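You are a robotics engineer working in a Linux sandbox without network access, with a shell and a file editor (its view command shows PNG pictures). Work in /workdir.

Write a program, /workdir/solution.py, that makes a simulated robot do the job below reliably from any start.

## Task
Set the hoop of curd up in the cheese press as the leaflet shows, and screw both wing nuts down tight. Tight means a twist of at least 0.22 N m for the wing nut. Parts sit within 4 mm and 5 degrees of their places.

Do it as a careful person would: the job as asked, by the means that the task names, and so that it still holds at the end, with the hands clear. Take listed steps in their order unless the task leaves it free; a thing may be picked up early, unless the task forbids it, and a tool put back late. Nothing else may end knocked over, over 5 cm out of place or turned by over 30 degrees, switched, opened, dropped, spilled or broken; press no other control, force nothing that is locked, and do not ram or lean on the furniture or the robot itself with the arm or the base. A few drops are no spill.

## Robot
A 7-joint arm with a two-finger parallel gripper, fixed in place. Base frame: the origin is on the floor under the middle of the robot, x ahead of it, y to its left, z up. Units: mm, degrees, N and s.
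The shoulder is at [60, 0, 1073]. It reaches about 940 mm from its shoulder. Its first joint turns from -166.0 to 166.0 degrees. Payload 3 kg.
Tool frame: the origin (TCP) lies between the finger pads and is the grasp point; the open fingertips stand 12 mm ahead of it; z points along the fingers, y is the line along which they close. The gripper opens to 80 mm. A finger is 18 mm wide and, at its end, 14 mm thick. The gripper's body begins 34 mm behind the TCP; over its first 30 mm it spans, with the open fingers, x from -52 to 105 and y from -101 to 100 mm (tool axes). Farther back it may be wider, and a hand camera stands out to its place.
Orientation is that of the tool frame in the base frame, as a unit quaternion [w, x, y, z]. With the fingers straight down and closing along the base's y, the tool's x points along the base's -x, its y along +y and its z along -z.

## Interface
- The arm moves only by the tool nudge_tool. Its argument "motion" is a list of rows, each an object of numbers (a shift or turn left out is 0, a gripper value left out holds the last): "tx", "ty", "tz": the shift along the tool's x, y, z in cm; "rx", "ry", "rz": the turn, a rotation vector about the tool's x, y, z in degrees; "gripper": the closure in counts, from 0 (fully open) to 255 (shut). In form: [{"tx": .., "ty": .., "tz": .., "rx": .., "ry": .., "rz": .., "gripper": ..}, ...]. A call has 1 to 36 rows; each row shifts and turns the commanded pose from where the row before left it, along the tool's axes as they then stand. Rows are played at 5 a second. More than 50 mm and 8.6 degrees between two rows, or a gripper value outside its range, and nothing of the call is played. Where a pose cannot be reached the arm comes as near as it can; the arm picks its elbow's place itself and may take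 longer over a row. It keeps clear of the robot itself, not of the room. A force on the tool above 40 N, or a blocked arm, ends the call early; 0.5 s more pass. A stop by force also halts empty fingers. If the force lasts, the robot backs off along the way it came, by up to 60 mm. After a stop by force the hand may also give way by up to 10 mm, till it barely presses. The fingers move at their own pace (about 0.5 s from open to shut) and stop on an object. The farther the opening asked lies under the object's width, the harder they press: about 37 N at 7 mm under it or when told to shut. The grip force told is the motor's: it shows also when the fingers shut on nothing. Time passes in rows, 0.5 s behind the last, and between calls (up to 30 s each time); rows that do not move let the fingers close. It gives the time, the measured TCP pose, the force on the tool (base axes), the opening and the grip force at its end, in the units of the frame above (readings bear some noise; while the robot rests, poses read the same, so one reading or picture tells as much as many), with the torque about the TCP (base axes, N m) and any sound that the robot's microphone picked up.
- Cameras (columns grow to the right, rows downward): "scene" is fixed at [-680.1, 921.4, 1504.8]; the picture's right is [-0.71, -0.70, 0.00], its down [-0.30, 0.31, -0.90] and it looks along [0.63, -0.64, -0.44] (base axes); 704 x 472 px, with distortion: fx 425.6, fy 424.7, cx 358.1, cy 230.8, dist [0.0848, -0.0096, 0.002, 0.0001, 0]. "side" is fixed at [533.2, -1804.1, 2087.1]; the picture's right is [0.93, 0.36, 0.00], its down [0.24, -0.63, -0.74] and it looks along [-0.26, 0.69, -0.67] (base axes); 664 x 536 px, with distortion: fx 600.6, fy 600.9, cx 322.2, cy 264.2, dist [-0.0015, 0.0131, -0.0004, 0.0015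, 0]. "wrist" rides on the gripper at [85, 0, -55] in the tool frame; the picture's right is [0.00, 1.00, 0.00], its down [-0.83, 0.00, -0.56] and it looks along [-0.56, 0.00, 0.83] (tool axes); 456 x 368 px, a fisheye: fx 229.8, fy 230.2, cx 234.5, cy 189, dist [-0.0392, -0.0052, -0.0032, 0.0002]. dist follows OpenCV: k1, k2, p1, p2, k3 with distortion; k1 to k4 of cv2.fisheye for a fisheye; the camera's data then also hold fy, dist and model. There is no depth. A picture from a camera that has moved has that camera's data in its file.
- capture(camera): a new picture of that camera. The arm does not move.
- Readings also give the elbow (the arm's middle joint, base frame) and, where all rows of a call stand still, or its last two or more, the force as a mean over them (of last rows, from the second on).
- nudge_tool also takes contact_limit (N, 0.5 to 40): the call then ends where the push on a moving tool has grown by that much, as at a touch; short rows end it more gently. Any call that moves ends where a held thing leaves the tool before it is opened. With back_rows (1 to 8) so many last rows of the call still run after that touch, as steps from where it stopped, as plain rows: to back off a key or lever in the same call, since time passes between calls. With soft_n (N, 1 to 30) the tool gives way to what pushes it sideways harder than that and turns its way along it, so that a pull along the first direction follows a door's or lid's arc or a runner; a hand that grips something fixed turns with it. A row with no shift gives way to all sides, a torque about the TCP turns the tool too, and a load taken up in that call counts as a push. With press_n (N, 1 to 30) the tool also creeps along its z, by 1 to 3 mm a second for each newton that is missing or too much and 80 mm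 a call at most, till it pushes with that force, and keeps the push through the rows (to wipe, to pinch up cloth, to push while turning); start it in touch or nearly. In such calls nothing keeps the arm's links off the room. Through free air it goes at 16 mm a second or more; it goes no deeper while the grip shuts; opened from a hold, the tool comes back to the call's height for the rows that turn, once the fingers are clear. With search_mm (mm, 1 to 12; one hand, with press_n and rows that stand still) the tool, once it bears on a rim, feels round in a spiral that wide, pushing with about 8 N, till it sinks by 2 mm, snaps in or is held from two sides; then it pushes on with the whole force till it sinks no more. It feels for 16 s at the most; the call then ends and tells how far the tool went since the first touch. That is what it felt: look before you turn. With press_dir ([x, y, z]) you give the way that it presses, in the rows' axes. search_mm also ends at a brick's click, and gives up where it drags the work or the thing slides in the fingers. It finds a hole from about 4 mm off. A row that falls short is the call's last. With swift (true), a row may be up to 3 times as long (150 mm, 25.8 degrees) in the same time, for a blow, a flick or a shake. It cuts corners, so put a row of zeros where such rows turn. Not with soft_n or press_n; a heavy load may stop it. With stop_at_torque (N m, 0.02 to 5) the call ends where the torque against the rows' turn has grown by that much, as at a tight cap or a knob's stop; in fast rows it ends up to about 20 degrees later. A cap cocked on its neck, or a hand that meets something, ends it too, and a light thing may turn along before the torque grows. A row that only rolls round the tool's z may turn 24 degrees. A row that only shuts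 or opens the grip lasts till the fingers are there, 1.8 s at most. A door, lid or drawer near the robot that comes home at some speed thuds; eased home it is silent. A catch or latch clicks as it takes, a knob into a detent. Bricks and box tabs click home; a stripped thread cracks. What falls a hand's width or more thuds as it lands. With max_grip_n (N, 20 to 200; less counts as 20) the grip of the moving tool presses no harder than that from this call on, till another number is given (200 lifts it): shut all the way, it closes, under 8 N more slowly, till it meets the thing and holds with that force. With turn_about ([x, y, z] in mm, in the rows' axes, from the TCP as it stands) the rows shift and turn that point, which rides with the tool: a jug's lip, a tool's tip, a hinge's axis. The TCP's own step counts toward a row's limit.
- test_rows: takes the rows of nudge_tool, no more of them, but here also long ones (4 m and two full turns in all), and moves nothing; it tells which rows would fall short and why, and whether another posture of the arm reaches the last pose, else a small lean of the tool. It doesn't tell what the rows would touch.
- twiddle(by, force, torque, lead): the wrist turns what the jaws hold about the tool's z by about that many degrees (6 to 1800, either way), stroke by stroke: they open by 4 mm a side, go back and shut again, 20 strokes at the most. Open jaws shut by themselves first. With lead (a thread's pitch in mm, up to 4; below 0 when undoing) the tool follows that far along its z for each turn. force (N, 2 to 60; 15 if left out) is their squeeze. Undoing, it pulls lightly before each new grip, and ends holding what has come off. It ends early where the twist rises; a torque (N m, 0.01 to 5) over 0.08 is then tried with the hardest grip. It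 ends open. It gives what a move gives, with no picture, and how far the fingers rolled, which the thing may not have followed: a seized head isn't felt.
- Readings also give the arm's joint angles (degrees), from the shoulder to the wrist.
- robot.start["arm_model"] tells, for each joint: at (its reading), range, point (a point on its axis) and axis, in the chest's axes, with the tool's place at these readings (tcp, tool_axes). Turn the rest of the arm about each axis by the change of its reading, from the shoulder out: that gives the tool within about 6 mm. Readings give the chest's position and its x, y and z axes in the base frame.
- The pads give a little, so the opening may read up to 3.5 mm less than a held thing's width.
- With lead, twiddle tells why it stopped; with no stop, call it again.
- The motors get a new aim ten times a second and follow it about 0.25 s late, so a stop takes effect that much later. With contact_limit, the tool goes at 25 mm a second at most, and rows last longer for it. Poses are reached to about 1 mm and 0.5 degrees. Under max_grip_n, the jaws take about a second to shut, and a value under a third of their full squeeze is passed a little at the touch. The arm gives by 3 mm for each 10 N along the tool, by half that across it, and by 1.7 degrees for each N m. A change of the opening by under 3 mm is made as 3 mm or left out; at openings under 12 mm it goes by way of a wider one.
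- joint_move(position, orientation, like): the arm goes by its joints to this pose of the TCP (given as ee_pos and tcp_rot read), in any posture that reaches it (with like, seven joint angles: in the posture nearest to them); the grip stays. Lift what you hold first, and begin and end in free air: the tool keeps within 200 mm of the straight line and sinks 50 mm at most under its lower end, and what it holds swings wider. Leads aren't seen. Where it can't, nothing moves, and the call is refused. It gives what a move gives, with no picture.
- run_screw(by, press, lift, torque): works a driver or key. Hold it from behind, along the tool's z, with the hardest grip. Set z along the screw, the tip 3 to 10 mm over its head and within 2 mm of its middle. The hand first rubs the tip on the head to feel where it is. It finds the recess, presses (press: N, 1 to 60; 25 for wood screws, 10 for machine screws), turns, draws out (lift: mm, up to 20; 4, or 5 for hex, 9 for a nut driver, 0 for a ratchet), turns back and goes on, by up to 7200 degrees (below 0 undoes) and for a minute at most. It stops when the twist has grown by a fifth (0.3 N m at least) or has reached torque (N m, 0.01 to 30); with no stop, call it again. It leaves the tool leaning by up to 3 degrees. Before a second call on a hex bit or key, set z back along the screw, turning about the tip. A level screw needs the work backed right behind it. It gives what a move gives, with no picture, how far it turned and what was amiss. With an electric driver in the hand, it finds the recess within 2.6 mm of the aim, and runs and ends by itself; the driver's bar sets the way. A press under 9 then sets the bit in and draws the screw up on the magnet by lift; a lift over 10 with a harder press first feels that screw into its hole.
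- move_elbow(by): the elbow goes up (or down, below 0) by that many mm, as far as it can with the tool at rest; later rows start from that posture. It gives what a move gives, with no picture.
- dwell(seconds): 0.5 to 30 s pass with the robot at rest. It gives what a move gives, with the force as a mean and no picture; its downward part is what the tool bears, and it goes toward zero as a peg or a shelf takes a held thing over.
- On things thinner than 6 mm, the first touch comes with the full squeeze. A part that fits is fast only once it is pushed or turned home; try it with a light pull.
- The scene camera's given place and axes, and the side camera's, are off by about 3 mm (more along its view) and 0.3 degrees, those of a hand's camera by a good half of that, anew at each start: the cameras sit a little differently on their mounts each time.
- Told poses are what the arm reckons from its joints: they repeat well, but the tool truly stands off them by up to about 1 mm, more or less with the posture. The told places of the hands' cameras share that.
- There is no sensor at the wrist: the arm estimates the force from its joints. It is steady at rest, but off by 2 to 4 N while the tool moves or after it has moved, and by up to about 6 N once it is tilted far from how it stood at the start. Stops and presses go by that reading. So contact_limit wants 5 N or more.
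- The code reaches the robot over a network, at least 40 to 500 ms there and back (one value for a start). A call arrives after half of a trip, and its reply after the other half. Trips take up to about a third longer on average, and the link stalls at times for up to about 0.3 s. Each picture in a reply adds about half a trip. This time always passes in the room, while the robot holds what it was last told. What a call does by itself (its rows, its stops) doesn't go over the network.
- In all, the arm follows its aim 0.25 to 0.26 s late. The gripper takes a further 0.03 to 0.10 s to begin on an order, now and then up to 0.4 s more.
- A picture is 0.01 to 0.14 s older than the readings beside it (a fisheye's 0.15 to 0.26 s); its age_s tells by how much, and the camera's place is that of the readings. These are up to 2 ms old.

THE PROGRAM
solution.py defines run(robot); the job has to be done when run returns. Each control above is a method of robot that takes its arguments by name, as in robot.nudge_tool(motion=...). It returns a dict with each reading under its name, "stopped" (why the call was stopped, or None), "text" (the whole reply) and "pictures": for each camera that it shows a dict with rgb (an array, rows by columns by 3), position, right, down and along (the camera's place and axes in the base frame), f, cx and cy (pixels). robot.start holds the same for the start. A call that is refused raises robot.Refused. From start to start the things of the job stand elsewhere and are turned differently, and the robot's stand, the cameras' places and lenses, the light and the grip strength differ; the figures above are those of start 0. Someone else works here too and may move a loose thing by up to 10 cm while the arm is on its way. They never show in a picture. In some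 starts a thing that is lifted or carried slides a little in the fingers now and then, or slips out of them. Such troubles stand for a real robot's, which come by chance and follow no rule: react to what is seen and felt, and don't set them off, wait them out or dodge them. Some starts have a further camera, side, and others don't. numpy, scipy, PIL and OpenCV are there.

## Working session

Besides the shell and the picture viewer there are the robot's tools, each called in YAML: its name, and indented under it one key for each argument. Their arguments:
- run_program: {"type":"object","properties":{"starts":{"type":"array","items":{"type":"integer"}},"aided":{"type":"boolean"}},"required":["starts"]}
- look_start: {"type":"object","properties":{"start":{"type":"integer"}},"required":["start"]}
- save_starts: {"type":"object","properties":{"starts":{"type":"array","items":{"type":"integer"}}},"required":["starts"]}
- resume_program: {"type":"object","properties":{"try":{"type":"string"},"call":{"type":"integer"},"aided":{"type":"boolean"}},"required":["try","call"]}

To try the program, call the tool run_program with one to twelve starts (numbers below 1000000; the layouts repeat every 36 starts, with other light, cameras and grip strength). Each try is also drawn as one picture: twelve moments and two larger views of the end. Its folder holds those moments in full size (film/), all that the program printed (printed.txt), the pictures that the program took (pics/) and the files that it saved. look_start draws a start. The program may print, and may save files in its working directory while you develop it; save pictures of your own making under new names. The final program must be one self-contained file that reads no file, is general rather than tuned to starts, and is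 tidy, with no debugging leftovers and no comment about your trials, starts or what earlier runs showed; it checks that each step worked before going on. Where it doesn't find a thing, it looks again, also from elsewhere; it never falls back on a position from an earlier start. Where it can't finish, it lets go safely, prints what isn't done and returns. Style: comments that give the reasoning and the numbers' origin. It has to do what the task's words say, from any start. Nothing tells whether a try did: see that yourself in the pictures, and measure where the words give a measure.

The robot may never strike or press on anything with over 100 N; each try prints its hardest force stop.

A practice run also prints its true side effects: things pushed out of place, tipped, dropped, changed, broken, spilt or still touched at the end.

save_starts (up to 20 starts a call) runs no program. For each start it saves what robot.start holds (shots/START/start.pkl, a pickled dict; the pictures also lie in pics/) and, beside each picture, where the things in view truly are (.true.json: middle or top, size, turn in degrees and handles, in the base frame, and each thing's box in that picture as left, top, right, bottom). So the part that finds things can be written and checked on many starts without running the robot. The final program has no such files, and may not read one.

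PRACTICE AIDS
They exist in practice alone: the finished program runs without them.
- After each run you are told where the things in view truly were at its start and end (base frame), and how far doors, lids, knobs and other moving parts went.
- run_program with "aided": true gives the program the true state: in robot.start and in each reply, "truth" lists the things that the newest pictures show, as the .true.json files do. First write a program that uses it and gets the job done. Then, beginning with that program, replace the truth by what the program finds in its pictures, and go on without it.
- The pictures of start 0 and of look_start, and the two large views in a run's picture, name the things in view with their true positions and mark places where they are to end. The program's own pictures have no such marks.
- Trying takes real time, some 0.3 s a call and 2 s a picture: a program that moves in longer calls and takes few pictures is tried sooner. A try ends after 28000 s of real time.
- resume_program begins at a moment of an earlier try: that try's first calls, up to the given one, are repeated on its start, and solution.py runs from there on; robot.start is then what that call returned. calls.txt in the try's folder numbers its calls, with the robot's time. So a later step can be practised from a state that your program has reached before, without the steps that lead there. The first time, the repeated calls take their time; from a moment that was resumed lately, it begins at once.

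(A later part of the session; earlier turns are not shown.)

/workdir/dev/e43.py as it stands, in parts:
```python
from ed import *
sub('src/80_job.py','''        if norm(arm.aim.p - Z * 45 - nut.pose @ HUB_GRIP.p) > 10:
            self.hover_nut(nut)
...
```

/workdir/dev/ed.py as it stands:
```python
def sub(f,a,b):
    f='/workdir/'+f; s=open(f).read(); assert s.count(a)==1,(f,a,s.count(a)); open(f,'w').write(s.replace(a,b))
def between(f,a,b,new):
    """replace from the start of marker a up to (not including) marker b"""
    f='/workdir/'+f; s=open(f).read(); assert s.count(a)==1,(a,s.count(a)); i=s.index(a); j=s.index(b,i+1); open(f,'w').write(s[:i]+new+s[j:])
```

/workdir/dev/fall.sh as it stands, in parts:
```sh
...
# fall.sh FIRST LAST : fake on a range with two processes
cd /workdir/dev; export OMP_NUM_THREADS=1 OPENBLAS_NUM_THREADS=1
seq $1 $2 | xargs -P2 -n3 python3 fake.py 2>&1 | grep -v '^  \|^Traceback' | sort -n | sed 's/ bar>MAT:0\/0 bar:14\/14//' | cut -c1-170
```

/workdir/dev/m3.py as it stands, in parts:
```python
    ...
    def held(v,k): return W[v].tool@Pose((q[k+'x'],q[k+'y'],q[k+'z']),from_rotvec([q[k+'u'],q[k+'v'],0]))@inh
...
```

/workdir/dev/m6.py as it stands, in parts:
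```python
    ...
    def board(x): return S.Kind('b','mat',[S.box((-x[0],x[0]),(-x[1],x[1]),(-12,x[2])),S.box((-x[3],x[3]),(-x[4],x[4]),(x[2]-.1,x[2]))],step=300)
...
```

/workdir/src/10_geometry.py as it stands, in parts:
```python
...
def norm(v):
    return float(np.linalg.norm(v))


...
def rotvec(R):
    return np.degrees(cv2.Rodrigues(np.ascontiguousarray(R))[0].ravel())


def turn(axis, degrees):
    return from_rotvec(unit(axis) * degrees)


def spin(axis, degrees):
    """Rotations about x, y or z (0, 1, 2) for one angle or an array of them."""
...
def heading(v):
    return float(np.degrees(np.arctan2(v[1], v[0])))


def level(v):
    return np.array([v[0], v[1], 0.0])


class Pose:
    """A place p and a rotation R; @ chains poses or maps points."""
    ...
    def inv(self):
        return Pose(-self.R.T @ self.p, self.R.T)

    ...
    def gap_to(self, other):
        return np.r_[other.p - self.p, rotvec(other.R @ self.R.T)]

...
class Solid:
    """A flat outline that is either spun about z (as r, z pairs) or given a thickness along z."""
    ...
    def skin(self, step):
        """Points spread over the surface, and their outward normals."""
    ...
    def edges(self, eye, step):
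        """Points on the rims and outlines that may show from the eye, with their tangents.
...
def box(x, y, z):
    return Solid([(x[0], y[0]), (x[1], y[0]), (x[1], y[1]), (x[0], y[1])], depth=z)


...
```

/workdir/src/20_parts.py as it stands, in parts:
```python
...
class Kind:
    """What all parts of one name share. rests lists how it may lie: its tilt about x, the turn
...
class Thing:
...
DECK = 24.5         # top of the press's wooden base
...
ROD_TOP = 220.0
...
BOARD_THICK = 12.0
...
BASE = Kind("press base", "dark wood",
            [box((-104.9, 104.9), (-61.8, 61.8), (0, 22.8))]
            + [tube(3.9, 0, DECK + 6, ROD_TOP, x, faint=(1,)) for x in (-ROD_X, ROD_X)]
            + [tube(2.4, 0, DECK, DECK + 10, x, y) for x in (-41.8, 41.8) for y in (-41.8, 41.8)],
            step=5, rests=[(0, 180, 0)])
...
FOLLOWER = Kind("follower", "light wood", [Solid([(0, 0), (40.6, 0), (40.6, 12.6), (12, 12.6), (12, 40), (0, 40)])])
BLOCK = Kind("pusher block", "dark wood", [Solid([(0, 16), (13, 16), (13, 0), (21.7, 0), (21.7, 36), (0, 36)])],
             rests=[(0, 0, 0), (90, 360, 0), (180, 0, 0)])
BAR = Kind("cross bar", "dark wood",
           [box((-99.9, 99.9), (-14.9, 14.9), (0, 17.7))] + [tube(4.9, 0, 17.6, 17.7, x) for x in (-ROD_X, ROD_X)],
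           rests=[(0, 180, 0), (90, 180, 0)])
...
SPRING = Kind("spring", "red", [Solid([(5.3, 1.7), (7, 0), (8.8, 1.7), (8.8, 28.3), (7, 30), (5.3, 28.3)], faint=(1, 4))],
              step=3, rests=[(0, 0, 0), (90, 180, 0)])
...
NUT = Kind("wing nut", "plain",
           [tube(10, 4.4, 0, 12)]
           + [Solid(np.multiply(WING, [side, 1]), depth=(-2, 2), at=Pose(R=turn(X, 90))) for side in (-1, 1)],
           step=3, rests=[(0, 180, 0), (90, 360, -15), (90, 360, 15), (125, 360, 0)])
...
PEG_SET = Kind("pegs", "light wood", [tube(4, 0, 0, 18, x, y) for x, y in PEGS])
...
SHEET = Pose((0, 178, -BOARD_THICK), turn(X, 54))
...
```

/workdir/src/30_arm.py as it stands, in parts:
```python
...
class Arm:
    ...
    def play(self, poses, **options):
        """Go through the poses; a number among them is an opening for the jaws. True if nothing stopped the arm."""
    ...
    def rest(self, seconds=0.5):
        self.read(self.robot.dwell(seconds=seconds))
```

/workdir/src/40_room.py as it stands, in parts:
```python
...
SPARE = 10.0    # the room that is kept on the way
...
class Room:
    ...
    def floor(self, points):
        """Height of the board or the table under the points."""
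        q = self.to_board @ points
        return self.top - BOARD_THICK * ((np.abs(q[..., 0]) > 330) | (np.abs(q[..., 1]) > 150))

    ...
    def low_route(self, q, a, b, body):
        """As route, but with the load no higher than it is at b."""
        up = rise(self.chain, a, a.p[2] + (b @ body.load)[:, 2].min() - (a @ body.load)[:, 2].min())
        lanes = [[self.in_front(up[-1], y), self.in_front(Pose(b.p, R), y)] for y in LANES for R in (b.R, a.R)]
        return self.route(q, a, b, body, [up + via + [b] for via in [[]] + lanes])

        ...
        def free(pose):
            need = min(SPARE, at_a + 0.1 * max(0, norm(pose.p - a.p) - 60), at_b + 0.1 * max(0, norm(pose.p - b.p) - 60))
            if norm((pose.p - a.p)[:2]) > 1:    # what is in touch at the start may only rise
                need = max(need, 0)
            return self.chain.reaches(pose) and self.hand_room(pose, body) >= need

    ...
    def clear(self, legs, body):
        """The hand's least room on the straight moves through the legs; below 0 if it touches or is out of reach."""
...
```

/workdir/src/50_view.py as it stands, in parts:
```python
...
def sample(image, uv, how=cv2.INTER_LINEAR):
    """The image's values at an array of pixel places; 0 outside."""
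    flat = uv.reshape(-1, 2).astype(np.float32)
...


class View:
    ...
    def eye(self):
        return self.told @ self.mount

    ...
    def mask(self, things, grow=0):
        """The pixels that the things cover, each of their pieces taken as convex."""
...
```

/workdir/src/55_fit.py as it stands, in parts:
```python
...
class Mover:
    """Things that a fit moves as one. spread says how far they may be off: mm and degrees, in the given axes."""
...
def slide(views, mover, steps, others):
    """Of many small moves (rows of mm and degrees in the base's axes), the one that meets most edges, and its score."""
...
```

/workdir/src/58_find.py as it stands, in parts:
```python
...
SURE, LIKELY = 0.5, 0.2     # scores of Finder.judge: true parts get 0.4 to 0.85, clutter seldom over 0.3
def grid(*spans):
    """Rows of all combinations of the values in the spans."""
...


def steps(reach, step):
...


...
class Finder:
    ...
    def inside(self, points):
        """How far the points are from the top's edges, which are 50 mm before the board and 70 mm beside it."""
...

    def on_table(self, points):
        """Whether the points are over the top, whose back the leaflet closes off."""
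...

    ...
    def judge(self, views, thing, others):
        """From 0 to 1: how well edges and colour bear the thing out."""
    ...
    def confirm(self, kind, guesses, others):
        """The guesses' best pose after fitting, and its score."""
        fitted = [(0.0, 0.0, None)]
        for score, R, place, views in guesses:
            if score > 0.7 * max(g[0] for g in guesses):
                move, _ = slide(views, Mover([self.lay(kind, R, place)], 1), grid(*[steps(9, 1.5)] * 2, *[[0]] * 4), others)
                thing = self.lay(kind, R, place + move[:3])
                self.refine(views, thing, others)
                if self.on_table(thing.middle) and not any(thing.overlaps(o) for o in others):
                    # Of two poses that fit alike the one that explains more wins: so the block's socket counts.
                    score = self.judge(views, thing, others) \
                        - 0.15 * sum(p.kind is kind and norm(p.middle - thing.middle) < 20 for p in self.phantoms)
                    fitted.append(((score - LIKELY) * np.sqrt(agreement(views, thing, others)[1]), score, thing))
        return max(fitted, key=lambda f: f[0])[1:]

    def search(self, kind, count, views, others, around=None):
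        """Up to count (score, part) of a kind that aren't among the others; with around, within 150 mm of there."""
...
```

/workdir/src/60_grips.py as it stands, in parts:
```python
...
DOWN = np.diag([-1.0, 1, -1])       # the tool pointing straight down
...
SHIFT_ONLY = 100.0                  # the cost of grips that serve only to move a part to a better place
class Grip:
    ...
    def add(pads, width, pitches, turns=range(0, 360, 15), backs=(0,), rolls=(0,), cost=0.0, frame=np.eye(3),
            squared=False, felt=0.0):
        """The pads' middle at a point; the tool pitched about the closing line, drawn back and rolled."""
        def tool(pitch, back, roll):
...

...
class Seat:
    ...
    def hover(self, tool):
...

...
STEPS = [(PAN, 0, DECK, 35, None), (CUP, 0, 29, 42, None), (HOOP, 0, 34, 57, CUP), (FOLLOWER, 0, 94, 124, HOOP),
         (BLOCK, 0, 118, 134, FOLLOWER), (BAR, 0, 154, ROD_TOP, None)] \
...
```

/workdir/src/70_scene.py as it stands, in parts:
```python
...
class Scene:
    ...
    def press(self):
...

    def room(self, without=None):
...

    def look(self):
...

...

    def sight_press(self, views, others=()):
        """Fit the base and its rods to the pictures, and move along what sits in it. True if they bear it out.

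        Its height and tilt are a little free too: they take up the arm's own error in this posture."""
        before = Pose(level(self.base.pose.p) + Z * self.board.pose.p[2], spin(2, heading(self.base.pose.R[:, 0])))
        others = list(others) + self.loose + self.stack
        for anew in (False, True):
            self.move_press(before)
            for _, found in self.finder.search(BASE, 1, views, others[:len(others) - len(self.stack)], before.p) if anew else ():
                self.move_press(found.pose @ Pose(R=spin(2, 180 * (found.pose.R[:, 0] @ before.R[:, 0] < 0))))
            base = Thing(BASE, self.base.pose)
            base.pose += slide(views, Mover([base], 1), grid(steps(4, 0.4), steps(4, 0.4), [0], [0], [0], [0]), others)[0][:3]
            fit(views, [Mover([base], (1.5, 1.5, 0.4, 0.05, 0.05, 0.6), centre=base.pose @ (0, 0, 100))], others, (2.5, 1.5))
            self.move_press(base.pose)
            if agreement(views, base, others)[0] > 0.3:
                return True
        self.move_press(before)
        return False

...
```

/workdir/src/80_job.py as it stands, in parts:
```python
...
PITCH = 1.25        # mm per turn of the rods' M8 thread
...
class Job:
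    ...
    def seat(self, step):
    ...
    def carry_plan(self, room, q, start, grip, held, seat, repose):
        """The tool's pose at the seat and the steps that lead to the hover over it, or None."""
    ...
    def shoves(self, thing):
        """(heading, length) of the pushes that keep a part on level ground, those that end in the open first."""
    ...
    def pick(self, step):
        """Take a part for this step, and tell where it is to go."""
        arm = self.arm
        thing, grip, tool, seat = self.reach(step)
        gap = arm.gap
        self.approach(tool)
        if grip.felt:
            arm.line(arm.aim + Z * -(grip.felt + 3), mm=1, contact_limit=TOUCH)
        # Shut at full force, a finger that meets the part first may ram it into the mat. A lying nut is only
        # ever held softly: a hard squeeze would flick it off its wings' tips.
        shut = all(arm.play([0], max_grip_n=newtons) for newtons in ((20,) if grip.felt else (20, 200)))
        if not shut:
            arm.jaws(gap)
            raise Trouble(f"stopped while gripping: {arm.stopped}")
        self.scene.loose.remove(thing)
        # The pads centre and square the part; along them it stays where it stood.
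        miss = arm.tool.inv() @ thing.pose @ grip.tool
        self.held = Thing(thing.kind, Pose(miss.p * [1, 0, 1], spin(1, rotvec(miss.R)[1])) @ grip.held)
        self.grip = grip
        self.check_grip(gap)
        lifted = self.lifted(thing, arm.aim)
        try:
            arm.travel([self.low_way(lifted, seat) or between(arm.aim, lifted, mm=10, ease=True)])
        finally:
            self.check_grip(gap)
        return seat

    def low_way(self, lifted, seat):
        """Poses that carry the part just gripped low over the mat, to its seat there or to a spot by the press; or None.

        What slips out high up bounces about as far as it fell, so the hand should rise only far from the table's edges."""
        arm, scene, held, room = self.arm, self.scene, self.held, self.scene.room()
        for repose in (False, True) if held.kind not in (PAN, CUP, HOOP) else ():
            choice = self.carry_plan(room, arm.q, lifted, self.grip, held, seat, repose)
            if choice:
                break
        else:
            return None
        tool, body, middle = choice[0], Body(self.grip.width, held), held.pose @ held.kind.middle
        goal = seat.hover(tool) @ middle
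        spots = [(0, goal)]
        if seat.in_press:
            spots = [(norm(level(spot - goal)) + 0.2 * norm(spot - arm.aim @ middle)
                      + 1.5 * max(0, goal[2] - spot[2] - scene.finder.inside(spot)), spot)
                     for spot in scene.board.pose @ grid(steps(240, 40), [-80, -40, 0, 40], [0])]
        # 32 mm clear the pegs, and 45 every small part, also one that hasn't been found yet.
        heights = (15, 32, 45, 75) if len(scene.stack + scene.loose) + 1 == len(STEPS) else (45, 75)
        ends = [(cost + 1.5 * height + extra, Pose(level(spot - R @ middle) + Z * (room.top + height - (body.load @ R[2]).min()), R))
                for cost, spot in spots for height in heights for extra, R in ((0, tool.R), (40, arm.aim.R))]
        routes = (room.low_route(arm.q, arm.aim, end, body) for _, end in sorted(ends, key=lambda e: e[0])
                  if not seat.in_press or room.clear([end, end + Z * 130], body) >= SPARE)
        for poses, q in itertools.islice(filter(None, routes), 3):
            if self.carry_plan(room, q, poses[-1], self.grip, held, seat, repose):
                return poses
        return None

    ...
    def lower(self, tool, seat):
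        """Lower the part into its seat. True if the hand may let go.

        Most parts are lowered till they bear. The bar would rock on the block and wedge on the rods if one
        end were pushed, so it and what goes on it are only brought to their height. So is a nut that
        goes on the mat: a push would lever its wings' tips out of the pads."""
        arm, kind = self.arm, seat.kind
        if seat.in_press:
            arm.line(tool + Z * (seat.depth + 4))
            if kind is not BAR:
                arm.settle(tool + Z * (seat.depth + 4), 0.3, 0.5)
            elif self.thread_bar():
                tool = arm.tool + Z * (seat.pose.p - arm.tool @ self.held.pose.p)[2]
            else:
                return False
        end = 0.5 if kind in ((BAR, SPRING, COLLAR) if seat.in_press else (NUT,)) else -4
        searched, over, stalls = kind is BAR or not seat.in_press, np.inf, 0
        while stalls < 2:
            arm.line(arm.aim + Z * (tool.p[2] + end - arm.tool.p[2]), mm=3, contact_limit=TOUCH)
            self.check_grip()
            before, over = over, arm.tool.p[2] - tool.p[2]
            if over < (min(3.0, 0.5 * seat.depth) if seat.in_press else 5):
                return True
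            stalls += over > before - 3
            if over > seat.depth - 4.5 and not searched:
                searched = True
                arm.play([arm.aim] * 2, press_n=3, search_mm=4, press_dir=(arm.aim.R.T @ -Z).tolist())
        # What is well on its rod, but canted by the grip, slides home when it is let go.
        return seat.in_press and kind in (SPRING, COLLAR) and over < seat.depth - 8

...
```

```bash
cd /workdir && grep -h "search_mm" runs/0[123]*/log.txt | sed -E 's/.*STOP (stopped in row [0-9]+: )?//; s/ F \[.*//' | sort | uniq -c; grep -h -A3 "search_mm" runs/03[149]*/log.txt | grep -E "lower" | cut -c1-120 | head -60
```

```text
     14 None
     41 it sank and bears again, or is held from two sides; the commanded pose is now the measured one
[ 257  442.6] lower True off [ 2.1 -2.4  0.8 -0.1 -0.3 -0.5] F[-1.7  0.1 -0.5] gap 16.7 q[  -4.   62.   21.   66.   62. 
[ 410  725.7] lower True off [-0.6 -0.1  0.7 -0.1  0.2  0. ] F[-0.6 -0.3  1.3] gap 18.9 q[ 38.  33. -14.  86.   9.  63. 
[ 337  518.1] lower True off [ 1.8  0.4 -0.3  0.2 -0.1 -0.1] F[-0.7 -0.3  0.7] gap 19.1 q[ -6.  18.  59. 120. -19.  52. 
[ 408  656.5] lower True off [-0.4  0.2 -1.2 -0.   0.1  0. ] F[0.8 0.3 0.1] gap 18.8 q[  3.  13.  32. 118.  -9.  51.  -6
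[ 264  382.9] lower True off [-1.9  1.8  0.3  0.2  0.5  0.1] F[ 5.4  5.6 -2.1] gap 16.8 q[ 10.  46.   4.  91.  64. 111. 
[ 289  417.2] lower True off [ 0.   1.4  0.6 -0.   0.2  0.1] F[ 1.2  1.2 -0.1] gap 22.8 q[ 60.  12. -10. 121.   4.  48. 
[ 313  452.4] lower True off [ 0.1 -0.5  0.3  0.2 -0.  -0.1] F[1.4 0.5 1. ] gap 22.6 q[ 46.  13. -13. 119.   4.  48. -59
[ 542  834.7] lower True off [ 1.5 -0.1  0.6 -0.1  0.3  0.1] F[1.2 0.8 1.4] gap 18.6 q[  27.   11.    7.  118.   -2.   5
[ 292  508.9] lower True off [ 3.  -2.2  0.5  0.2 -0.2  0. ] F[-1.2  0.7 -1.6] gap 23.3 q[  17.   21.    2.  107.   -1. 
[ 116  184.7] lower True off [-0.4 -0.4 -0.1  0.1 -0.2  0.3] F[ 0.2  0.3 -0.4] gap 43.3 q[ 13.  34.  34. 105. -25.  49. 
[ 333  552.0] lower True off [-0.3  0.3 -0.1  0.3  0.  -0. ] F[-0.5 -0.2 -1.2] gap 23.0 q[ 27.  44.   1.  70.  -1.  66. 
[ 160  277.9] lower True off [ 0.8  0.1 -0.7  0.1  0.2  0. ] F[ 2.5  1.1 -0.2] gap 42.7 q[ -2.  29.  38. 132.  20. -16. 
[ 238  409.2] lower True off [ 0.   0.2  0.8  0.3 -0.4  0. ] F[3.  1.4 1.5] gap 17.1 q[ 71.  23. -41. 117.  71.  57.  60
[ 280  481.0] lower True off [-0.3  1.4  0.3  0.   0.1 -0. ] F[ 0.   1.6 -0.6] gap 22.4 q[ 90.  31. -55. 109.  30.  56. 
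[ 407  734.0] lower True off [ 2.5 -2.3  0.2  0.2 -0.1 -0. ] F[ 0.5 -0.7 -0.3] gap 18.9 q[ -16.   32.   50.  100.  -28. 
[ 280  486.0] lower True off [ 0.6 -1.1 -0.2 -0.2  0.3 -0. ] F[0.  0.1 0.1] gap 23.3 q[   2.   22.   19.  107.   -9.   5
[ 283  447.8] lower True off [ 0.8 -1.9  0.4  0.1 -0.3 -0.1] F[0.9 0.9 0.4] gap 17.0 q[ -20.   62.   50.   90.   42.   8
[ 351  558.6] lower True off [-1.1 -0.3  0.9  0.   0.1  0.5] F[0.7 0.9 0.2] gap 18.8 q[ 31.  26.  22.  99. -11.  58. -70
[ 380  640.6] lower True off [-0.3  1.2  1.  -0.2  0.1  0. ] F[0.5 0.4 1.3] gap 22.4 q[ 51.  28. -12.  97.   7.  57.  81
[ 481  828.1] lower True off [-0.3 -0.5  0.3 -0.  -0.  -0. ] F[-1.5 -1.4  0.4] gap 19.2 q[-21.  20.  57. 117. -21.  54. 
[ 324  518.9] lower True off [-0.4 -0.5  0.   0.3 -0.3  0.1] F[ 0.5 -1.1  1.1] gap 22.9 q[ 72.  22. -34. 110.  15.  53. 
[ 241  359.1] lower True off [ 2.6 -1.2  0.7 -0.2  0.3  0.1] F[-0.6  2.8 -1.3] gap 17.5 q[ 52.  22. -12. 115.  74.  26. 
[ 379  562.5] lower True off [-0.7 -2.1  1.4 -0.1  0.1  0. ] F[-0.1  1.   2.3] gap 19.0 q[ 33.  32.  -8.  87.   5.  62. 
```

```bash
cd /workdir && cp -r src src_bak_039 && cat > /tmp/e1.py <<'EOF'
import sys; sys.path.insert(0,'/workdir/dev')
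from ed import *
J='src/80_job.py'
sub(J,'''        # Shut at full force, a finger that meets the part first may ram it into the mat. A lying nut is only
        # ever held softly: a hard squeeze would flick it off its wings' tips.
        shut = all(arm.play([0], max_grip_n=newtons) for newtons in ((20,) if grip.felt else (20, 200)))
        if not shut:
''','''        # Shut at full force, a finger that meets the part first may ram it into the mat; on walls under 6 mm the jaws
        # can't close softly anyway. A lying nut is only ever held softly: a hard squeeze would flick it off its wings' tips.
        squeezes = (20,) if grip.felt else (200,) if grip.width < 6 else (20, 200)
        if not all(arm.play([0], max_grip_n=newtons) for newtons in squeezes):
''')
sub(J,'''            before, over = over, arm.tool.p[2] - tool.p[2]
            if over < (min(3.0, 0.5 * seat.depth) if seat.in_press else 5):
                return True
            stalls += over > before - 3
            if over > seat.depth - 4.5 and not searched:
                searched = True
                arm.play([arm.aim] * 2, press_n=3, search_mm=4, press_dir=(arm.aim.R.T @ -Z).tolist())
''','''            before, over = over, arm.tool.p[2] - tool.p[2]
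            # A nut drops only 3.5 mm onto its rod, hardly more than the arm gives in a stop, so it is always felt in.
            if not searched and (over > seat.depth - 4.5 or kind is NUT):
                searched = True
                arm.play([arm.aim] * 2, press_n=3, search_mm=4, press_dir=(arm.aim.R.T @ -Z).tolist())
            elif over < (min(3.0, 0.5 * seat.depth) if seat.in_press else 5):
                return True
            stalls += over > before - 3
''')
between(J,'''        goal = seat.hover(tool) @ middle
''','''        for poses, q in itertools.islice(filter(None, routes), 3):''','''        goal = seat.hover(tool) @ middle
        spots = self.staging_spots(goal, arm.aim @ middle) if seat.in_press else [(0, goal)]
        # 32 mm clear the pegs, and 45 every small part, also one that hasn't been found yet.
        heights = (15, 32, 45, 75) if len(scene.stack + scene.loose) + 1 == len(STEPS) else (45, 75)
        ends = []
        for (cost, spot), (extra, R) in itertools.product(spots, ((0, tool.R), (40, arm.aim.R))):
            on_mat = Pose(level(spot - R @ middle) + Z * (room.top - (body.load @ R[2]).min()), R)
            extra += 80 * (room.tree.query(on_mat @ body.load)[0].min() < 8)    # it would fall onto something
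            ends += [(cost + extra + 1.5 * height, on_mat + Z * height) for height in heights]
        routes = (room.low_route(arm.q, arm.aim, end, body) for _, end in sorted(ends, key=lambda e: e[0])
                  if not seat.in_press or room.clear([end, end + Z * 130], body) >= SPARE)
''')
sub(J,'''    def low_way(self, lifted, seat):
''','''    def staging_spots(self, goal, start):
        """(cost, place) for the spots on the mat from which the held part may rise to its goal over the press.

        What slips out high up bounces about as far as it fell, so the hand should rise only far from the table's
        edges. What goes in between the rods comes from the front, so that it needn't be lifted over them."""
        scene, found = self.scene, []
        for spot in scene.board.pose @ grid(steps(240, 40), [-80, -40, 0, 40], [0]):
            x, y, _ = np.abs(scene.base.pose.inv() @ spot)
            cost = norm(level(spot - goal)) + 0.2 * norm(spot - start) + 1.5 * max(0, goal[2] - spot[2] - scene.finder.inside(spot))
            found.append((cost + 3 * max(0, x - y) * (self.held.kind in (FOLLOWER, BLOCK)), spot))
        return found

    def low_way(self, lifted, seat):
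''')
sub(J,'''to its seat there or to a spot by the press; or None.

        What slips out high up bounces about as far as it fell, so the hand should rise only far from the table's edges."""''','''to its seat there or to a spot by the press; or None."""''')
EOF
python3 /tmp/e1.py && cat dev/ed.py && sed -n 222,265p src/80_job.py && cat dev/fall.sh && awk 'length>125 {print FILENAME": "FNR": "length}' src/*.py | wc -l
```

```text
def sub(f,a,b):
    f='/workdir/'+f; s=open(f).read(); assert s.count(a)==1,(f,a,s.count(a)); open(f,'w').write(s.replace(a,b))
def between(f,a,b,new):
    """replace from the start of marker a up to (not including) marker b"""
    f='/workdir/'+f; s=open(f).read(); assert s.count(a)==1,(a,s.count(a)); i=s.index(a); j=s.index(b,i+1); open(f,'w').write(s[:i]+new+s[j:])
        return seat

    def staging_spots(self, goal, start):
        """(cost, place) for the spots on the mat from which the held part may rise to its goal over the press.

        What slips out high up bounces about as far as it fell, so the hand should rise only far from the table's
        edges. What goes in between the rods comes from the front, so that it needn't be lifted over them."""
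        scene, found = self.scene, []
        for spot in scene.board.pose @ grid(steps(240, 40), [-80, -40, 0, 40], [0]):
            x, y, _ = np.abs(scene.base.pose.inv() @ spot)
            cost = norm(level(spot - goal)) + 0.2 * norm(spot - start) + 1.5 * max(0, goal[2] - spot[2] - scene.finder.inside(spot))
            found.append((cost + 3 * max(0, x - y) * (self.held.kind in (FOLLOWER, BLOCK)), spot))
        return found

    def low_way(self, lifted, seat):
        """Poses that carry the part just gripped low over the mat, to its seat there or to a spot by the press; or None."""
        arm, scene, held, room = self.arm, self.scene, self.held, self.scene.room()
        for repose in (False, True) if held.kind not in (PAN, CUP, HOOP) else ():
            choice = self.carry_plan(room, arm.q, lifted, self.grip, held, seat, repose)
            if choice:
                break
        else:
            return None
        tool, body, middle = choice[0], Body(self.grip.width, held), held.pose @ held.kind.middle
        goal = seat.hover(tool) @ middle
        spots = self.staging_spots(goal, arm.aim @ middle) if seat.in_press else [(0, goal)]
        # 32 mm clear the pegs, and 45 every small part, also one that hasn't been found yet.
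        heights = (15, 32, 45, 75) if len(scene.stack + scene.loose) + 1 == len(STEPS) else (45, 75)
        ends = []
        for (cost, spot), (extra, R) in itertools.product(spots, ((0, tool.R), (40, arm.aim.R))):
            on_mat = Pose(level(spot - R @ middle) + Z * (room.top - (body.load @ R[2]).min()), R)
            extra += 80 * (room.tree.query(on_mat @ body.load)[0].min() < 8)    # it would fall onto something
            ends += [(cost + extra + 1.5 * height, on_mat + Z * height) for height in heights]
        routes = (room.low_route(arm.q, arm.aim, end, body) for _, end in sorted(ends, key=lambda e: e[0])
                  if not seat.in_press or room.clear([end, end + Z * 130], body) >= SPARE)
        for poses, q in itertools.islice(filter(None, routes), 3):
            if self.carry_plan(room, q, poses[-1], self.grip, held, seat, repose):
                return poses
        return None

    def approach(self, tool):
        """Go to a grip with open jaws, ready to stop at a touch."""
        arm, start = self.arm, self.arm.aim
        for _ in range(2):      # a stop in free air is the force reading's noise, so try once more
#!/bin/bash
# fall.sh FIRST LAST : fake on a range with two processes
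cd /workdir/dev; export OMP_NUM_THREADS=1 OPENBLAS_NUM_THREADS=1
seq $1 $2 | xargs -P2 -n3 python3 fake.py 2>&1 | grep -v '^  \|^Traceback' | sort -n | sed 's/ bar>MAT:0\/0 bar:14\/14//' | cut -c1-170
21
```

```bash
cd /workdir && (dev/fall.sh 0 17 > /tmp/f0.txt 2>&1 &) ; awk 'length>125 {print FILENAME":"FNR":"length": "$0}' src/*.py; grep -n '\\$' src/*.py; sed -n 1,40p src/10_geometry.py
```

```text
src/10_geometry.py:42:127:     R[..., axis, axis], R[..., i, i], R[..., j, j], R[..., j, i], R[..., i, j] = 1, np.cos(t), np.cos(t), np.sin(t), -np.sin(t)
src/20_parts.py:81:138: BOARD = Kind("board", "mat", [box((-329.8, 329.8), (-149.7, 149.7), (-BOARD_THICK, 0)), box((-322.1, 322.1), (-141.9, 141.9), (-0.1, 0))],
src/20_parts.py:86:126: LEAFLET = Kind("leaflet", "plain", [Solid([(-226, 0), (226, 0), (226, 340), (-226, 340)], depth=(-1, 0), at=SHEET + Y * -15)],
src/40_room.py:82:126:         return (np.minimum(self.tree.query(centres, distance_upper_bound=120)[0], centres[:, 2] - self.top) - radii).min() - 8
src/50_view.py:23:133:     return cv2.remap(image, flat, None, how).reshape((-1,) + image.shape[2:])[:uv.size // 2].reshape(uv.shape[:-1] + image.shape[2:])
src/58_find.py:22:131:         alike.append(thing.pose @ end @ Pose(R=spin(2, 180 * round(about_axis / 180) if thing.kind in (BAR, NUT) else about_axis)))
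src/58_find.py:102:139:             weight = sample(view.usable * (1 - view.mask(others + view.hand + [Thing(PEG_SET, self.board.pose)] * (kind is NUT), 2)), at) \
src/58_find.py:168:128:                     things += [Thing(kind, Pose(level(place) + Z * (self.board.pose.p[2] - drop))) for drop in (0, BOARD_THICK)]
src/58_find.py:203:134:             found = [f for i, f in enumerate(found) if f[0] > LIKELY and all(norm(f[1].middle - g[1].middle) > 15 for g in found[:i])]
src/60_grips.py:77:126:             add((0, 0, 17.5), 46, (-pitch, pitch), turns=(75, 90, 105, 255, 270, 285), backs=(back,), cost=SHIFT_ONLY + price,
src/70_scene.py:94:131:         self.loose = [t for t in self.loose if t.pose.p[2] > self.base.pose.p[2] + DECK - 2 and t.tilt < 45]   # askew in the press
src/70_scene.py:164:129:             for _, found in self.finder.search(BASE, 1, views, others[:len(others) - len(self.stack)], before.p) if anew else ():
src/70_scene.py:167:126:             base.pose += slide(views, Mover([base], 1), grid(steps(4, 0.4), steps(4, 0.4), [0], [0], [0], [0]), others)[0][:3]
src/80_job.py:41:130:             free, roomy = tree.query(pose @ kind.skin[::3] + Z * 10)[0].min(), tree.query(spot + Z * 100)[0]   # for part and hand
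src/80_job.py:122:126:         """Bring the open hand before a part for this step, and look at it from there: (part, grip, pose to grip at, seat)."""
src/80_job.py:177:127:         for (degrees, length), lean, z, yaw in itertools.product(self.shoves(thing), (0, 20, -20), grounds, (0, 180, 90, 270)):
src/80_job.py:181:130:             start = Pose(behind + Z * (z + 1.5 + 0.16 * abs(lean)), spin(2, degrees + yaw) @ DOWN @ spin(1, lean)) @ Pose(Z * -12)
src/80_job.py:232:132:             cost = norm(level(spot - goal)) + 0.2 * norm(spot - start) + 1.5 * max(0, goal[2] - spot[2] - scene.finder.inside(spot))
src/80_job.py:429:127:         """Look at a part in the press, and enter it there if it sits right. A narrow score wants a look from elsewhere too."""
src/80_job.py:479:129:         stroke = [Pose(centre - Z * PITCH * a / 360, spin(2, -a)) @ Pose(-centre) @ arm.aim for a in np.arange(1, 23) * 180 / 22]
src/80_job.py:515:128:         """Turn the nut between the jaws, with a change of grip after each half turn. Tells how far, if the twist stopped it."""
src/40_room.py:37:        return frames, centres[..., None], halves[..., None], np.array([b[3] for b in boxes]), \
src/40_room.py:136:                roll = q[6] + sum(rotvec(u.R.T @ v.R)[2] for u, v in zip([a] + poses, poses)) \
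src/50_view.py:38:            self.usable &= (np.hypot(off, rows - picture["cy"]) < 0.97 * picture["f"]) \
src/58_find.py:102:            weight = sample(view.usable * (1 - view.mask(others + view.hand + [Thing(PEG_SET, self.board.pose)] * (kind is NUT), 2)), at) \
src/58_find.py:185:                    score = self.judge(views, thing, others) \
src/60_grips.py:128:         (BLOCK, 0, 118, 134, FOLLOWER), (BAR, 0, 154, ROD_TOP, None)] \
src/80_job.py:132:            if (not choice or thing.tilt > 45 and thing.kind is not SPRING) \
src/80_job.py:166:            if scene.finder.on_table(there).all() and np.ptp(rest.floor(np.vstack([thing.middle, there]))) < 1 \
src/80_job.py:183:            if skin[:, 2].max() > z + 7 and room.clear([start, over], body) >= 0 \
src/80_job.py:295:                choice = self.carry_plan(room, arm.q, arm.aim, self.grip, self.held, seat, False) \
import contextlib
import copy
import functools
import itertools

import cv2
import numpy as np
from scipy.spatial import cKDTree
from scipy.spatial.transform import Rotation

X, Y, Z = np.eye(3)


# ---------------------------------------------------------------- geometry

def unit(v):
    v = np.asarray(v, float)
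    return v / (np.linalg.norm(v, axis=-1, keepdims=True) + 1e-12)


def norm(v):
    return float(np.linalg.norm(v))


def from_rotvec(v):
    return cv2.Rodrigues(np.radians(v))[0]


def rotvec(R):
    return np.degrees(cv2.Rodrigues(np.ascontiguousarray(R))[0].ravel())


def turn(axis, degrees):
    return from_rotvec(unit(axis) * degrees)


def spin(axis, degrees):
    """Rotations about x, y or z (0, 1, 2) for one angle or an array of them."""
    t = np.radians(degrees)
    R = np.zeros(np.shape(t) + (3, 3))
```

```bash
cd /workdir && sed -n 17,24p src/50_view.py; sed -n 34,41p src/50_view.py; sed -n 14,30p dev/fake.py; cat dev/build.py
```

```text
def sample(image, uv, how=cv2.INTER_LINEAR):
    """The image's values at an array of pixel places; 0 outside."""
    flat = uv.reshape(-1, 2).astype(np.float32)
    flat = np.pad(flat, ((0, 512 - len(flat) % 512), (0, 0))).reshape(-1, 512, 2)
    return cv2.remap(image, flat, None, how).reshape((-1,) + image.shape[2:])[:uv.size // 2].reshape(uv.shape[:-1] + image.shape[2:])

        rows, columns = np.indices(self.image.shape[:2])
        self.usable = (np.minimum(np.minimum(rows, rows[::-1]), np.minimum(columns, columns[:, ::-1])) > 3)
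        if tool is not None:    # the fisheye's circle, and the hand's body along the lower border
            off = columns - picture["cx"]
            self.usable &= (np.hypot(off, rows - picture["cy"]) < 0.97 * picture["f"]) \
                & (rows < picture["cy"] + 0.62 * picture["f"] - 0.0011 * off ** 2)
        self.usable = self.usable.astype(np.float32)
        self.hand = [] if tool is None else self.fingers(FINGER_SHADE)
            s.T=s.T@S.Pose(p,S.from_rotvec(v)); q=s.chain.follow(s.q,s.T); assert q is not None,('unreachable',s.q); s.q=q; s.t+=.2
            if 'gripper' in r: s.gap=80*(1-r['gripper']/255) if r['gripper']<255 else s.width(); s.t+=.4; s.gf=37*(r['gripper']==255)
            s.tq=0
            if k.get('contact_limit') and (s.T@(0,0,12))[2]<740.5: return s.rep('contact')
            if k.get('stop_at_torque') and abs(v[2])<3: s.tq=.7; return s.rep('torque')
        s.t+=.7
        return s.rep()
    def joint_move(s,position,orientation,like):
        s.q=np.array(like); s.T=s.chain.forward(s.q)[0]; s.t+=4; s.log.append('JM'); return s.rep()
    def dwell(s,seconds): s.t+=seconds; return s.rep()
LX={2:-31,11:-42,20:7,21:86,27:-67,28:15,33:-24,0:-47,31:-84,6:18,24:-38,3:-44,10:-22,32:-16}
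import os; V=os.environ.get('V')
def test(n):
    r=Fake(n%36); job=S.Job(r); sc=job.scene; b,P=world.layout(S,n); r.log=[]; rng=np.random.default_rng(n)
    for t in P:
        if t.kind is S.NUT and t.tilt>50:
            m=t.middle; R=t.pose.R@S.turn(S.Z,-15); t.pose=S.Pose(m-R@t.kind.middle,R)
import sys,glob,pickle
"""build.py [extra files...] : concatenates src/*.py (+ extras) into solution.py"""
s=''.join(open(f).read() for f in sorted(glob.glob('/workdir/src/*.py')))
for f in sys.argv[1:]:
    t=open(f).read()
    if 'MODEL' in t and 'MODEL=' not in s: s+='\nMODEL='+repr(pickle.load(open('/workdir/shots/0/start.pkl','rb'))['arm_model'])+'\n'
    s+=t
open('/workdir/solution.py','w').write(s)
```

```bash
cd /workdir && cat > /tmp/e2.py <<'EOF'
import sys; sys.path.insert(0,'/workdir/dev')
from ed import *
G,P,R,V,F,GR,SC,J=['src/'+f for f in '10_geometry.py 20_parts.py 40_room.py 50_view.py 58_find.py 60_grips.py 70_scene.py 80_job.py'.split()]
sub(G,'''    R[..., axis, axis], R[..., i, i], R[..., j, j], R[..., j, i], R[..., i, j] = 1, np.cos(t), np.cos(t), np.sin(t), -np.sin(t)
''','''    R[..., axis, axis] = 1
    R[..., i, i], R[..., j, j], R[..., j, i], R[..., i, j] = np.cos(t), np.cos(t), np.sin(t), -np.sin(t)
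''')
sub(P,'''BOARD = Kind("board", "mat", [box((-329.8, 329.8), (-149.7, 149.7), (-BOARD_THICK, 0)), box((-322.1, 322.1), (-141.9, 141.9), (-0.1, 0))],
             step=8)''','''BOARD = Kind("board", "mat", [box((-329.8, 329.8), (-149.7, 149.7), (-BOARD_THICK, 0)),
                              box((-322.1, 322.1), (-141.9, 141.9), (-0.1, 0))], step=8)''')
sub(P,'''LEAFLET = Kind("leaflet", "plain", [Solid([(-226, 0), (226, 0), (226, 340), (-226, 340)], depth=(-1, 0), at=SHEET + Y * -15)],
               step=12)''','''LEAFLET = Kind("leaflet", "plain",
               [Solid([(-226, 0), (226, 0), (226, 340), (-226, 340)], depth=(-1, 0), at=SHEET + Y * -15)], step=12)''')
sub(R,'''        return (np.minimum(self.tree.query(centres, distance_upper_bound=120)[0], centres[:, 2] - self.top) - radii).min() - 8
''','''        to_things = self.tree.query(centres, distance_upper_bound=120)[0]
        return (np.minimum(to_things, centres[:, 2] - self.top) - radii).min() - 8
''')
sub(R,'''        return frames, centres[..., None], halves[..., None], np.array([b[3] for b in boxes]), \\
            np.hstack([corners, corners * [1, -1, 1]])
''','''        margins = np.array([margin for *_, margin in boxes])
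        return frames, centres[..., None], halves[..., None], margins, np.hstack([corners, corners * [1, -1, 1]])
''')
sub(R,'''                roll = q[6] + sum(rotvec(u.R.T @ v.R)[2] for u, v in zip([a] + poses, poses)) \\
                    + heading(b.p - self.chain.shoulder) - heading(a.p - self.chain.shoulder)
''','''                swept = heading(b.p - self.chain.shoulder) - heading(a.p - self.chain.shoulder)
                roll = q[6] + swept + sum(rotvec(u.R.T @ v.R)[2] for u, v in zip([a] + poses, poses))
''')
sub(V,'''    return cv2.remap(image, flat, None, how).reshape((-1,) + image.shape[2:])[:uv.size // 2].reshape(uv.shape[:-1] + image.shape[2:])
''','''    values = cv2.remap(image, flat, None, how).reshape((-1,) + image.shape[2:])
    return values[:uv.size // 2].reshape(uv.shape[:-1] + image.shape[2:])
''')
sub(V,'''            self.usable &= (np.hypot(off, rows - picture["cy"]) < 0.97 * picture["f"]) \\
                & (rows < picture["cy"] + 0.62 * picture["f"] - 0.0011 * off ** 2)
''','''            self.usable &= np.hypot(off, rows - picture["cy"]) < 0.97 * picture["f"]
            self.usable &= rows < picture["cy"] + 0.62 * picture["f"] - 0.0011 * off ** 2
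''')
sub(F,'''        alike.append(thing.pose @ end @ Pose(R=spin(2, 180 * round(about_axis / 180) if thing.kind in (BAR, NUT) else about_axis)))
''','''        if thing.kind in (BAR, NUT):
            about_axis = 180 * round(about_axis / 180)
        alike.append(thing.pose @ end @ Pose(R=spin(2, about_axis)))
''')
sub(F,'''            weight = sample(view.usable * (1 - view.mask(others + view.hand + [Thing(PEG_SET, self.board.pose)] * (kind is NUT), 2)), at) \\
                * (300 / np.linalg.norm(cells - view.eye.p, axis=2)) ** 4
''','''            hidden = view.mask(others + view.hand + [Thing(PEG_SET, self.board.pose)] * (kind is NUT), 2)
            weight = sample(view.usable * (1 - hidden), at) * (300 / np.linalg.norm(cells - view.eye.p, axis=2)) ** 4
''')
sub(F,'''                    things += [Thing(kind, Pose(level(place) + Z * (self.board.pose.p[2] - drop))) for drop in (0, BOARD_THICK)]
''','''                    things += [Thing(kind, Pose(level(place) + Z * z)) for z in self.board.pose.p[2] - [0, BOARD_THICK]]
''')
sub(F,'''                    # Of two poses that fit alike the one that explains more wins: so the block's socket counts.
                    score = self.judge(views, thing, others) \\
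                        - 0.15 * sum(p.kind is kind and norm(p.middle - thing.middle) < 20 for p in self.phantoms)
''','''                    refuted = sum(p.kind is kind and norm(p.middle - thing.middle) < 20 for p in self.phantoms)
                    score = self.judge(views, thing, others) - 0.15 * refuted
                    # Of two poses that fit alike the one that explains more wins: so the block's socket counts.
''')
sub(F,'''            found = [f for i, f in enumerate(found) if f[0] > LIKELY and all(norm(f[1].middle - g[1].middle) > 15 for g in found[:i])]
''','''            found = [(score, thing) for i, (score, thing) in enumerate(found)
                     if score > LIKELY and all(norm(thing.middle - better.middle) > 15 for _, better in found[:i])]
''')
sub(GR,'''            add((0, 0, 17.5), 46, (-pitch, pitch), turns=(75, 90, 105, 255, 270, 285), backs=(back,), cost=SHIFT_ONLY + price,
                felt=3)''','''            add((0, 0, 17.5), 46, (-pitch, pitch), turns=(75, 90, 105, 255, 270, 285), backs=(back,),
                cost=SHIFT_ONLY + price, felt=3)''')
sub(GR,'''(BAR, 0, 154, ROD_TOP, None)] \\
    + [(kind''','''(BAR, 0, 154, ROD_TOP, None)]
STEPS += [(kind''')
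sub(SC,'''        self.loose = [t for t in self.loose if t.pose.p[2] > self.base.pose.p[2] + DECK - 2 and t.tilt < 45]   # askew in the press
''','''        # Only what sits askew in the press is kept.
        self.loose = [t for t in self.loose if t.pose.p[2] > self.base.pose.p[2] + DECK - 2 and t.tilt < 45]
''')
sub(SC,'''    def sight_press(self, views, others=()):''','''    def sight_press(self, views):''')
sub(SC,'''        others = list(others) + self.loose + self.stack
''','''        others = self.loose + self.stack
''')
sub(SC,'''self.finder.search(BASE, 1, views, others[:len(others) - len(self.stack)], before.p) if anew''','''self.finder.search(BASE, 1, views, self.loose, before.p) if anew''')
sub(SC,'''            base.pose += slide(views, Mover([base], 1), grid(steps(4, 0.4), steps(4, 0.4), [0], [0], [0], [0]), others)[0][:3]
''','''            base.pose += slide(views, Mover([base], 1), grid(*[steps(4, 0.4)] * 2, *[[0]] * 4), others)[0][:3]
''')
sub(J,'''            free, roomy = tree.query(pose @ kind.skin[::3] + Z * 10)[0].min(), tree.query(spot + Z * 100)[0]   # for part and hand
''','''            free = tree.query(pose @ kind.skin[::3] + Z * 10)[0].min()      # room for the part
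            roomy = tree.query(spot + Z * 100)[0]                           # and for the hand
''')
sub(J,'''        """Bring the open hand before a part for this step, and look at it from there: (part, grip, pose to grip at, seat)."""''',
'''        """Bring the open hand before a part for this step, and look from there: (part, grip, pose to grip at, seat)."""''')
sub(J,'''            if (not choice or thing.tilt > 45 and thing.kind is not SPRING) \\
                    and not (inspected and norm(inspected.pose.gap_to(thing.pose)) < 20):
''','''            doubtful = not choice or thing.tilt > 45 and thing.kind is not SPRING
            if doubtful and not (inspected and norm(inspected.pose.gap_to(thing.pose)) < 20):
''')
sub(J,'''            if scene.finder.on_table(there).all() and np.ptp(rest.floor(np.vstack([thing.middle, there]))) < 1 \\
                    and min(free) > min(3, free[0] - 1):
''','''            even = np.ptp(rest.floor(np.vstack([thing.middle, there]))) < 1
            if even and scene.finder.on_table(there).all() and min(free) > min(3, free[0] - 1):
''')
sub(J,'''        for (degrees, length), lean, z, yaw in itertools.product(self.shoves(thing), (0, 20, -20), grounds, (0, 180, 90, 270)):
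''','''        pushes = itertools.product(self.shoves(thing), (0, 20, -20), grounds, (0, 180, 90, 270))
        for (degrees, length), lean, z, yaw in pushes:
''')
sub(J,'''            start = Pose(behind + Z * (z + 1.5 + 0.16 * abs(lean)), spin(2, degrees + yaw) @ DOWN @ spin(1, lean)) @ Pose(Z * -12)
            over, end = start + Z * 55, start + way * (length + 5)
            if skin[:, 2].max() > z + 7 and room.clear([start, over], body) >= 0 \\
                    and rest.clear([start, end, end + Z * 55], body) >= 0:
''','''            tips = Pose(behind + Z * (z + 1.5 + 0.16 * abs(lean)), spin(2, degrees + yaw) @ DOWN @ spin(1, lean))
            start = tips @ Pose(Z * -12)
            over, end = start + Z * 55, start + way * (length + 5)
            if (skin[:, 2].max() > z + 7 and room.clear([start, over], body) >= 0
                    and rest.clear([start, end, end + Z * 55], body) >= 0):
''')
sub(J,'''            cost = norm(level(spot - goal)) + 0.2 * norm(spot - start) + 1.5 * max(0, goal[2] - spot[2] - scene.finder.inside(spot))
            found.append((cost + 3 * max(0, x - y) * (self.held.kind in (FOLLOWER, BLOCK)), spot))
''','''            near_edge = max(0, goal[2] - spot[2] - scene.finder.inside(spot))
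            beside = max(0, x - y) * (self.held.kind in (FOLLOWER, BLOCK))
            found.append((norm(level(spot - goal)) + 0.2 * norm(spot - start) + 1.5 * near_edge + 3 * beside, spot))
''')
sub(J,'''                choice = self.carry_plan(room, arm.q, arm.aim, self.grip, self.held, seat, False) \\
                    or self.carry_plan(room, arm.q, arm.aim, self.grip, self.held, seat, True)
''','''                choice = (self.carry_plan(room, arm.q, arm.aim, self.grip, self.held, seat, False)
                          or self.carry_plan(room, arm.q, arm.aim, self.grip, self.held, seat, True))
''')
sub(J,'''        """Look at a part in the press, and enter it there if it sits right. A narrow score wants a look from elsewhere too."""''',
'''        """Look at a part in the press, and enter it there if it sits right. A narrow score wants a second look."""''')
sub(J,'''        stroke = [Pose(centre - Z * PITCH * a / 360, spin(2, -a)) @ Pose(-centre) @ arm.aim for a in np.arange(1, 23) * 180 / 22]
''','''        stroke = [Pose(centre - Z * PITCH * a / 360, spin(2, -a)) @ Pose(-centre) @ arm.aim
                  for a in np.linspace(0, 180, 23)[1:]]
''')
sub(J,'''        """Turn the nut between the jaws, with a change of grip after each half turn. Tells how far, if the twist stopped it."""''',
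'''        """Turn the nut between the jaws, changing grip after each half turn. Tells how far, if the twist stopped it."""''')
EOF
python3 /tmp/e2.py; grep -n "sight_press(" src/*.py dev/*.py | cut -c1-140; awk 'length>124 {print FILENAME":"FNR":"length": "$0}' src/*.py; python3 -c "
import numpy as np; print(np.float64(3.0)-[0,12])"; cat /tmp/f0.txt
```

```text
src/70_scene.py:93:        self.sight_press(views[len(views) // 2:][:1])
src/70_scene.py:157:    def sight_press(self, views):
src/80_job.py:315:                if not scene.sight_press(aside + [view]):
src/80_job.py:441:                scene.sight_press([view])
src/80_job.py:509:        scene.sight_press(views)
dev/t3.py:10:        last=h.kind; t,score=sc.sight_held(v,h); v.hand.append(t); ok=sc.sight_press([v]); e=err(t,v); b=err(sc.base,v)
dev/t9.py:19:        sc.sight_press(aside+[v]); rod=sc.base.pose@(x,0,220); true=min((np.array(b['centre'])+S.spin(2,b['yaw'])@(s*82,0,110) 
src/50_view.py:149:125:                     cv2.fillConvexPoly(mask, cv2.convexHull(np.round(self.project(points) * 8).astype(np.int32)), 1, shift=3)
src/70_scene.py:52:125:         views = [View(p, arm.tool if name == "wrist" else None, arm.gap) for name, p in self.robot.start["pictures"].items()]
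src/70_scene.py:169:125:             fit(views, [Mover([base], (1.5, 1.5, 0.4, 0.05, 0.05, 0.6), centre=base.pose @ (0, 0, 100))], others, (2.5, 1.5))
src/80_job.py:85:125:                 candidates.append((grip.cost + 0.08 * angle(R[:, 2], -Z) + 0.025 * norm(rotvec(R @ self.arm.aim.R.T)), grip))
src/80_job.py:209:125:         # can't close softly anyway. A lying nut is only ever held softly: a hard squeeze would flick it off its wings' tips.
[ 3. -9.]
```

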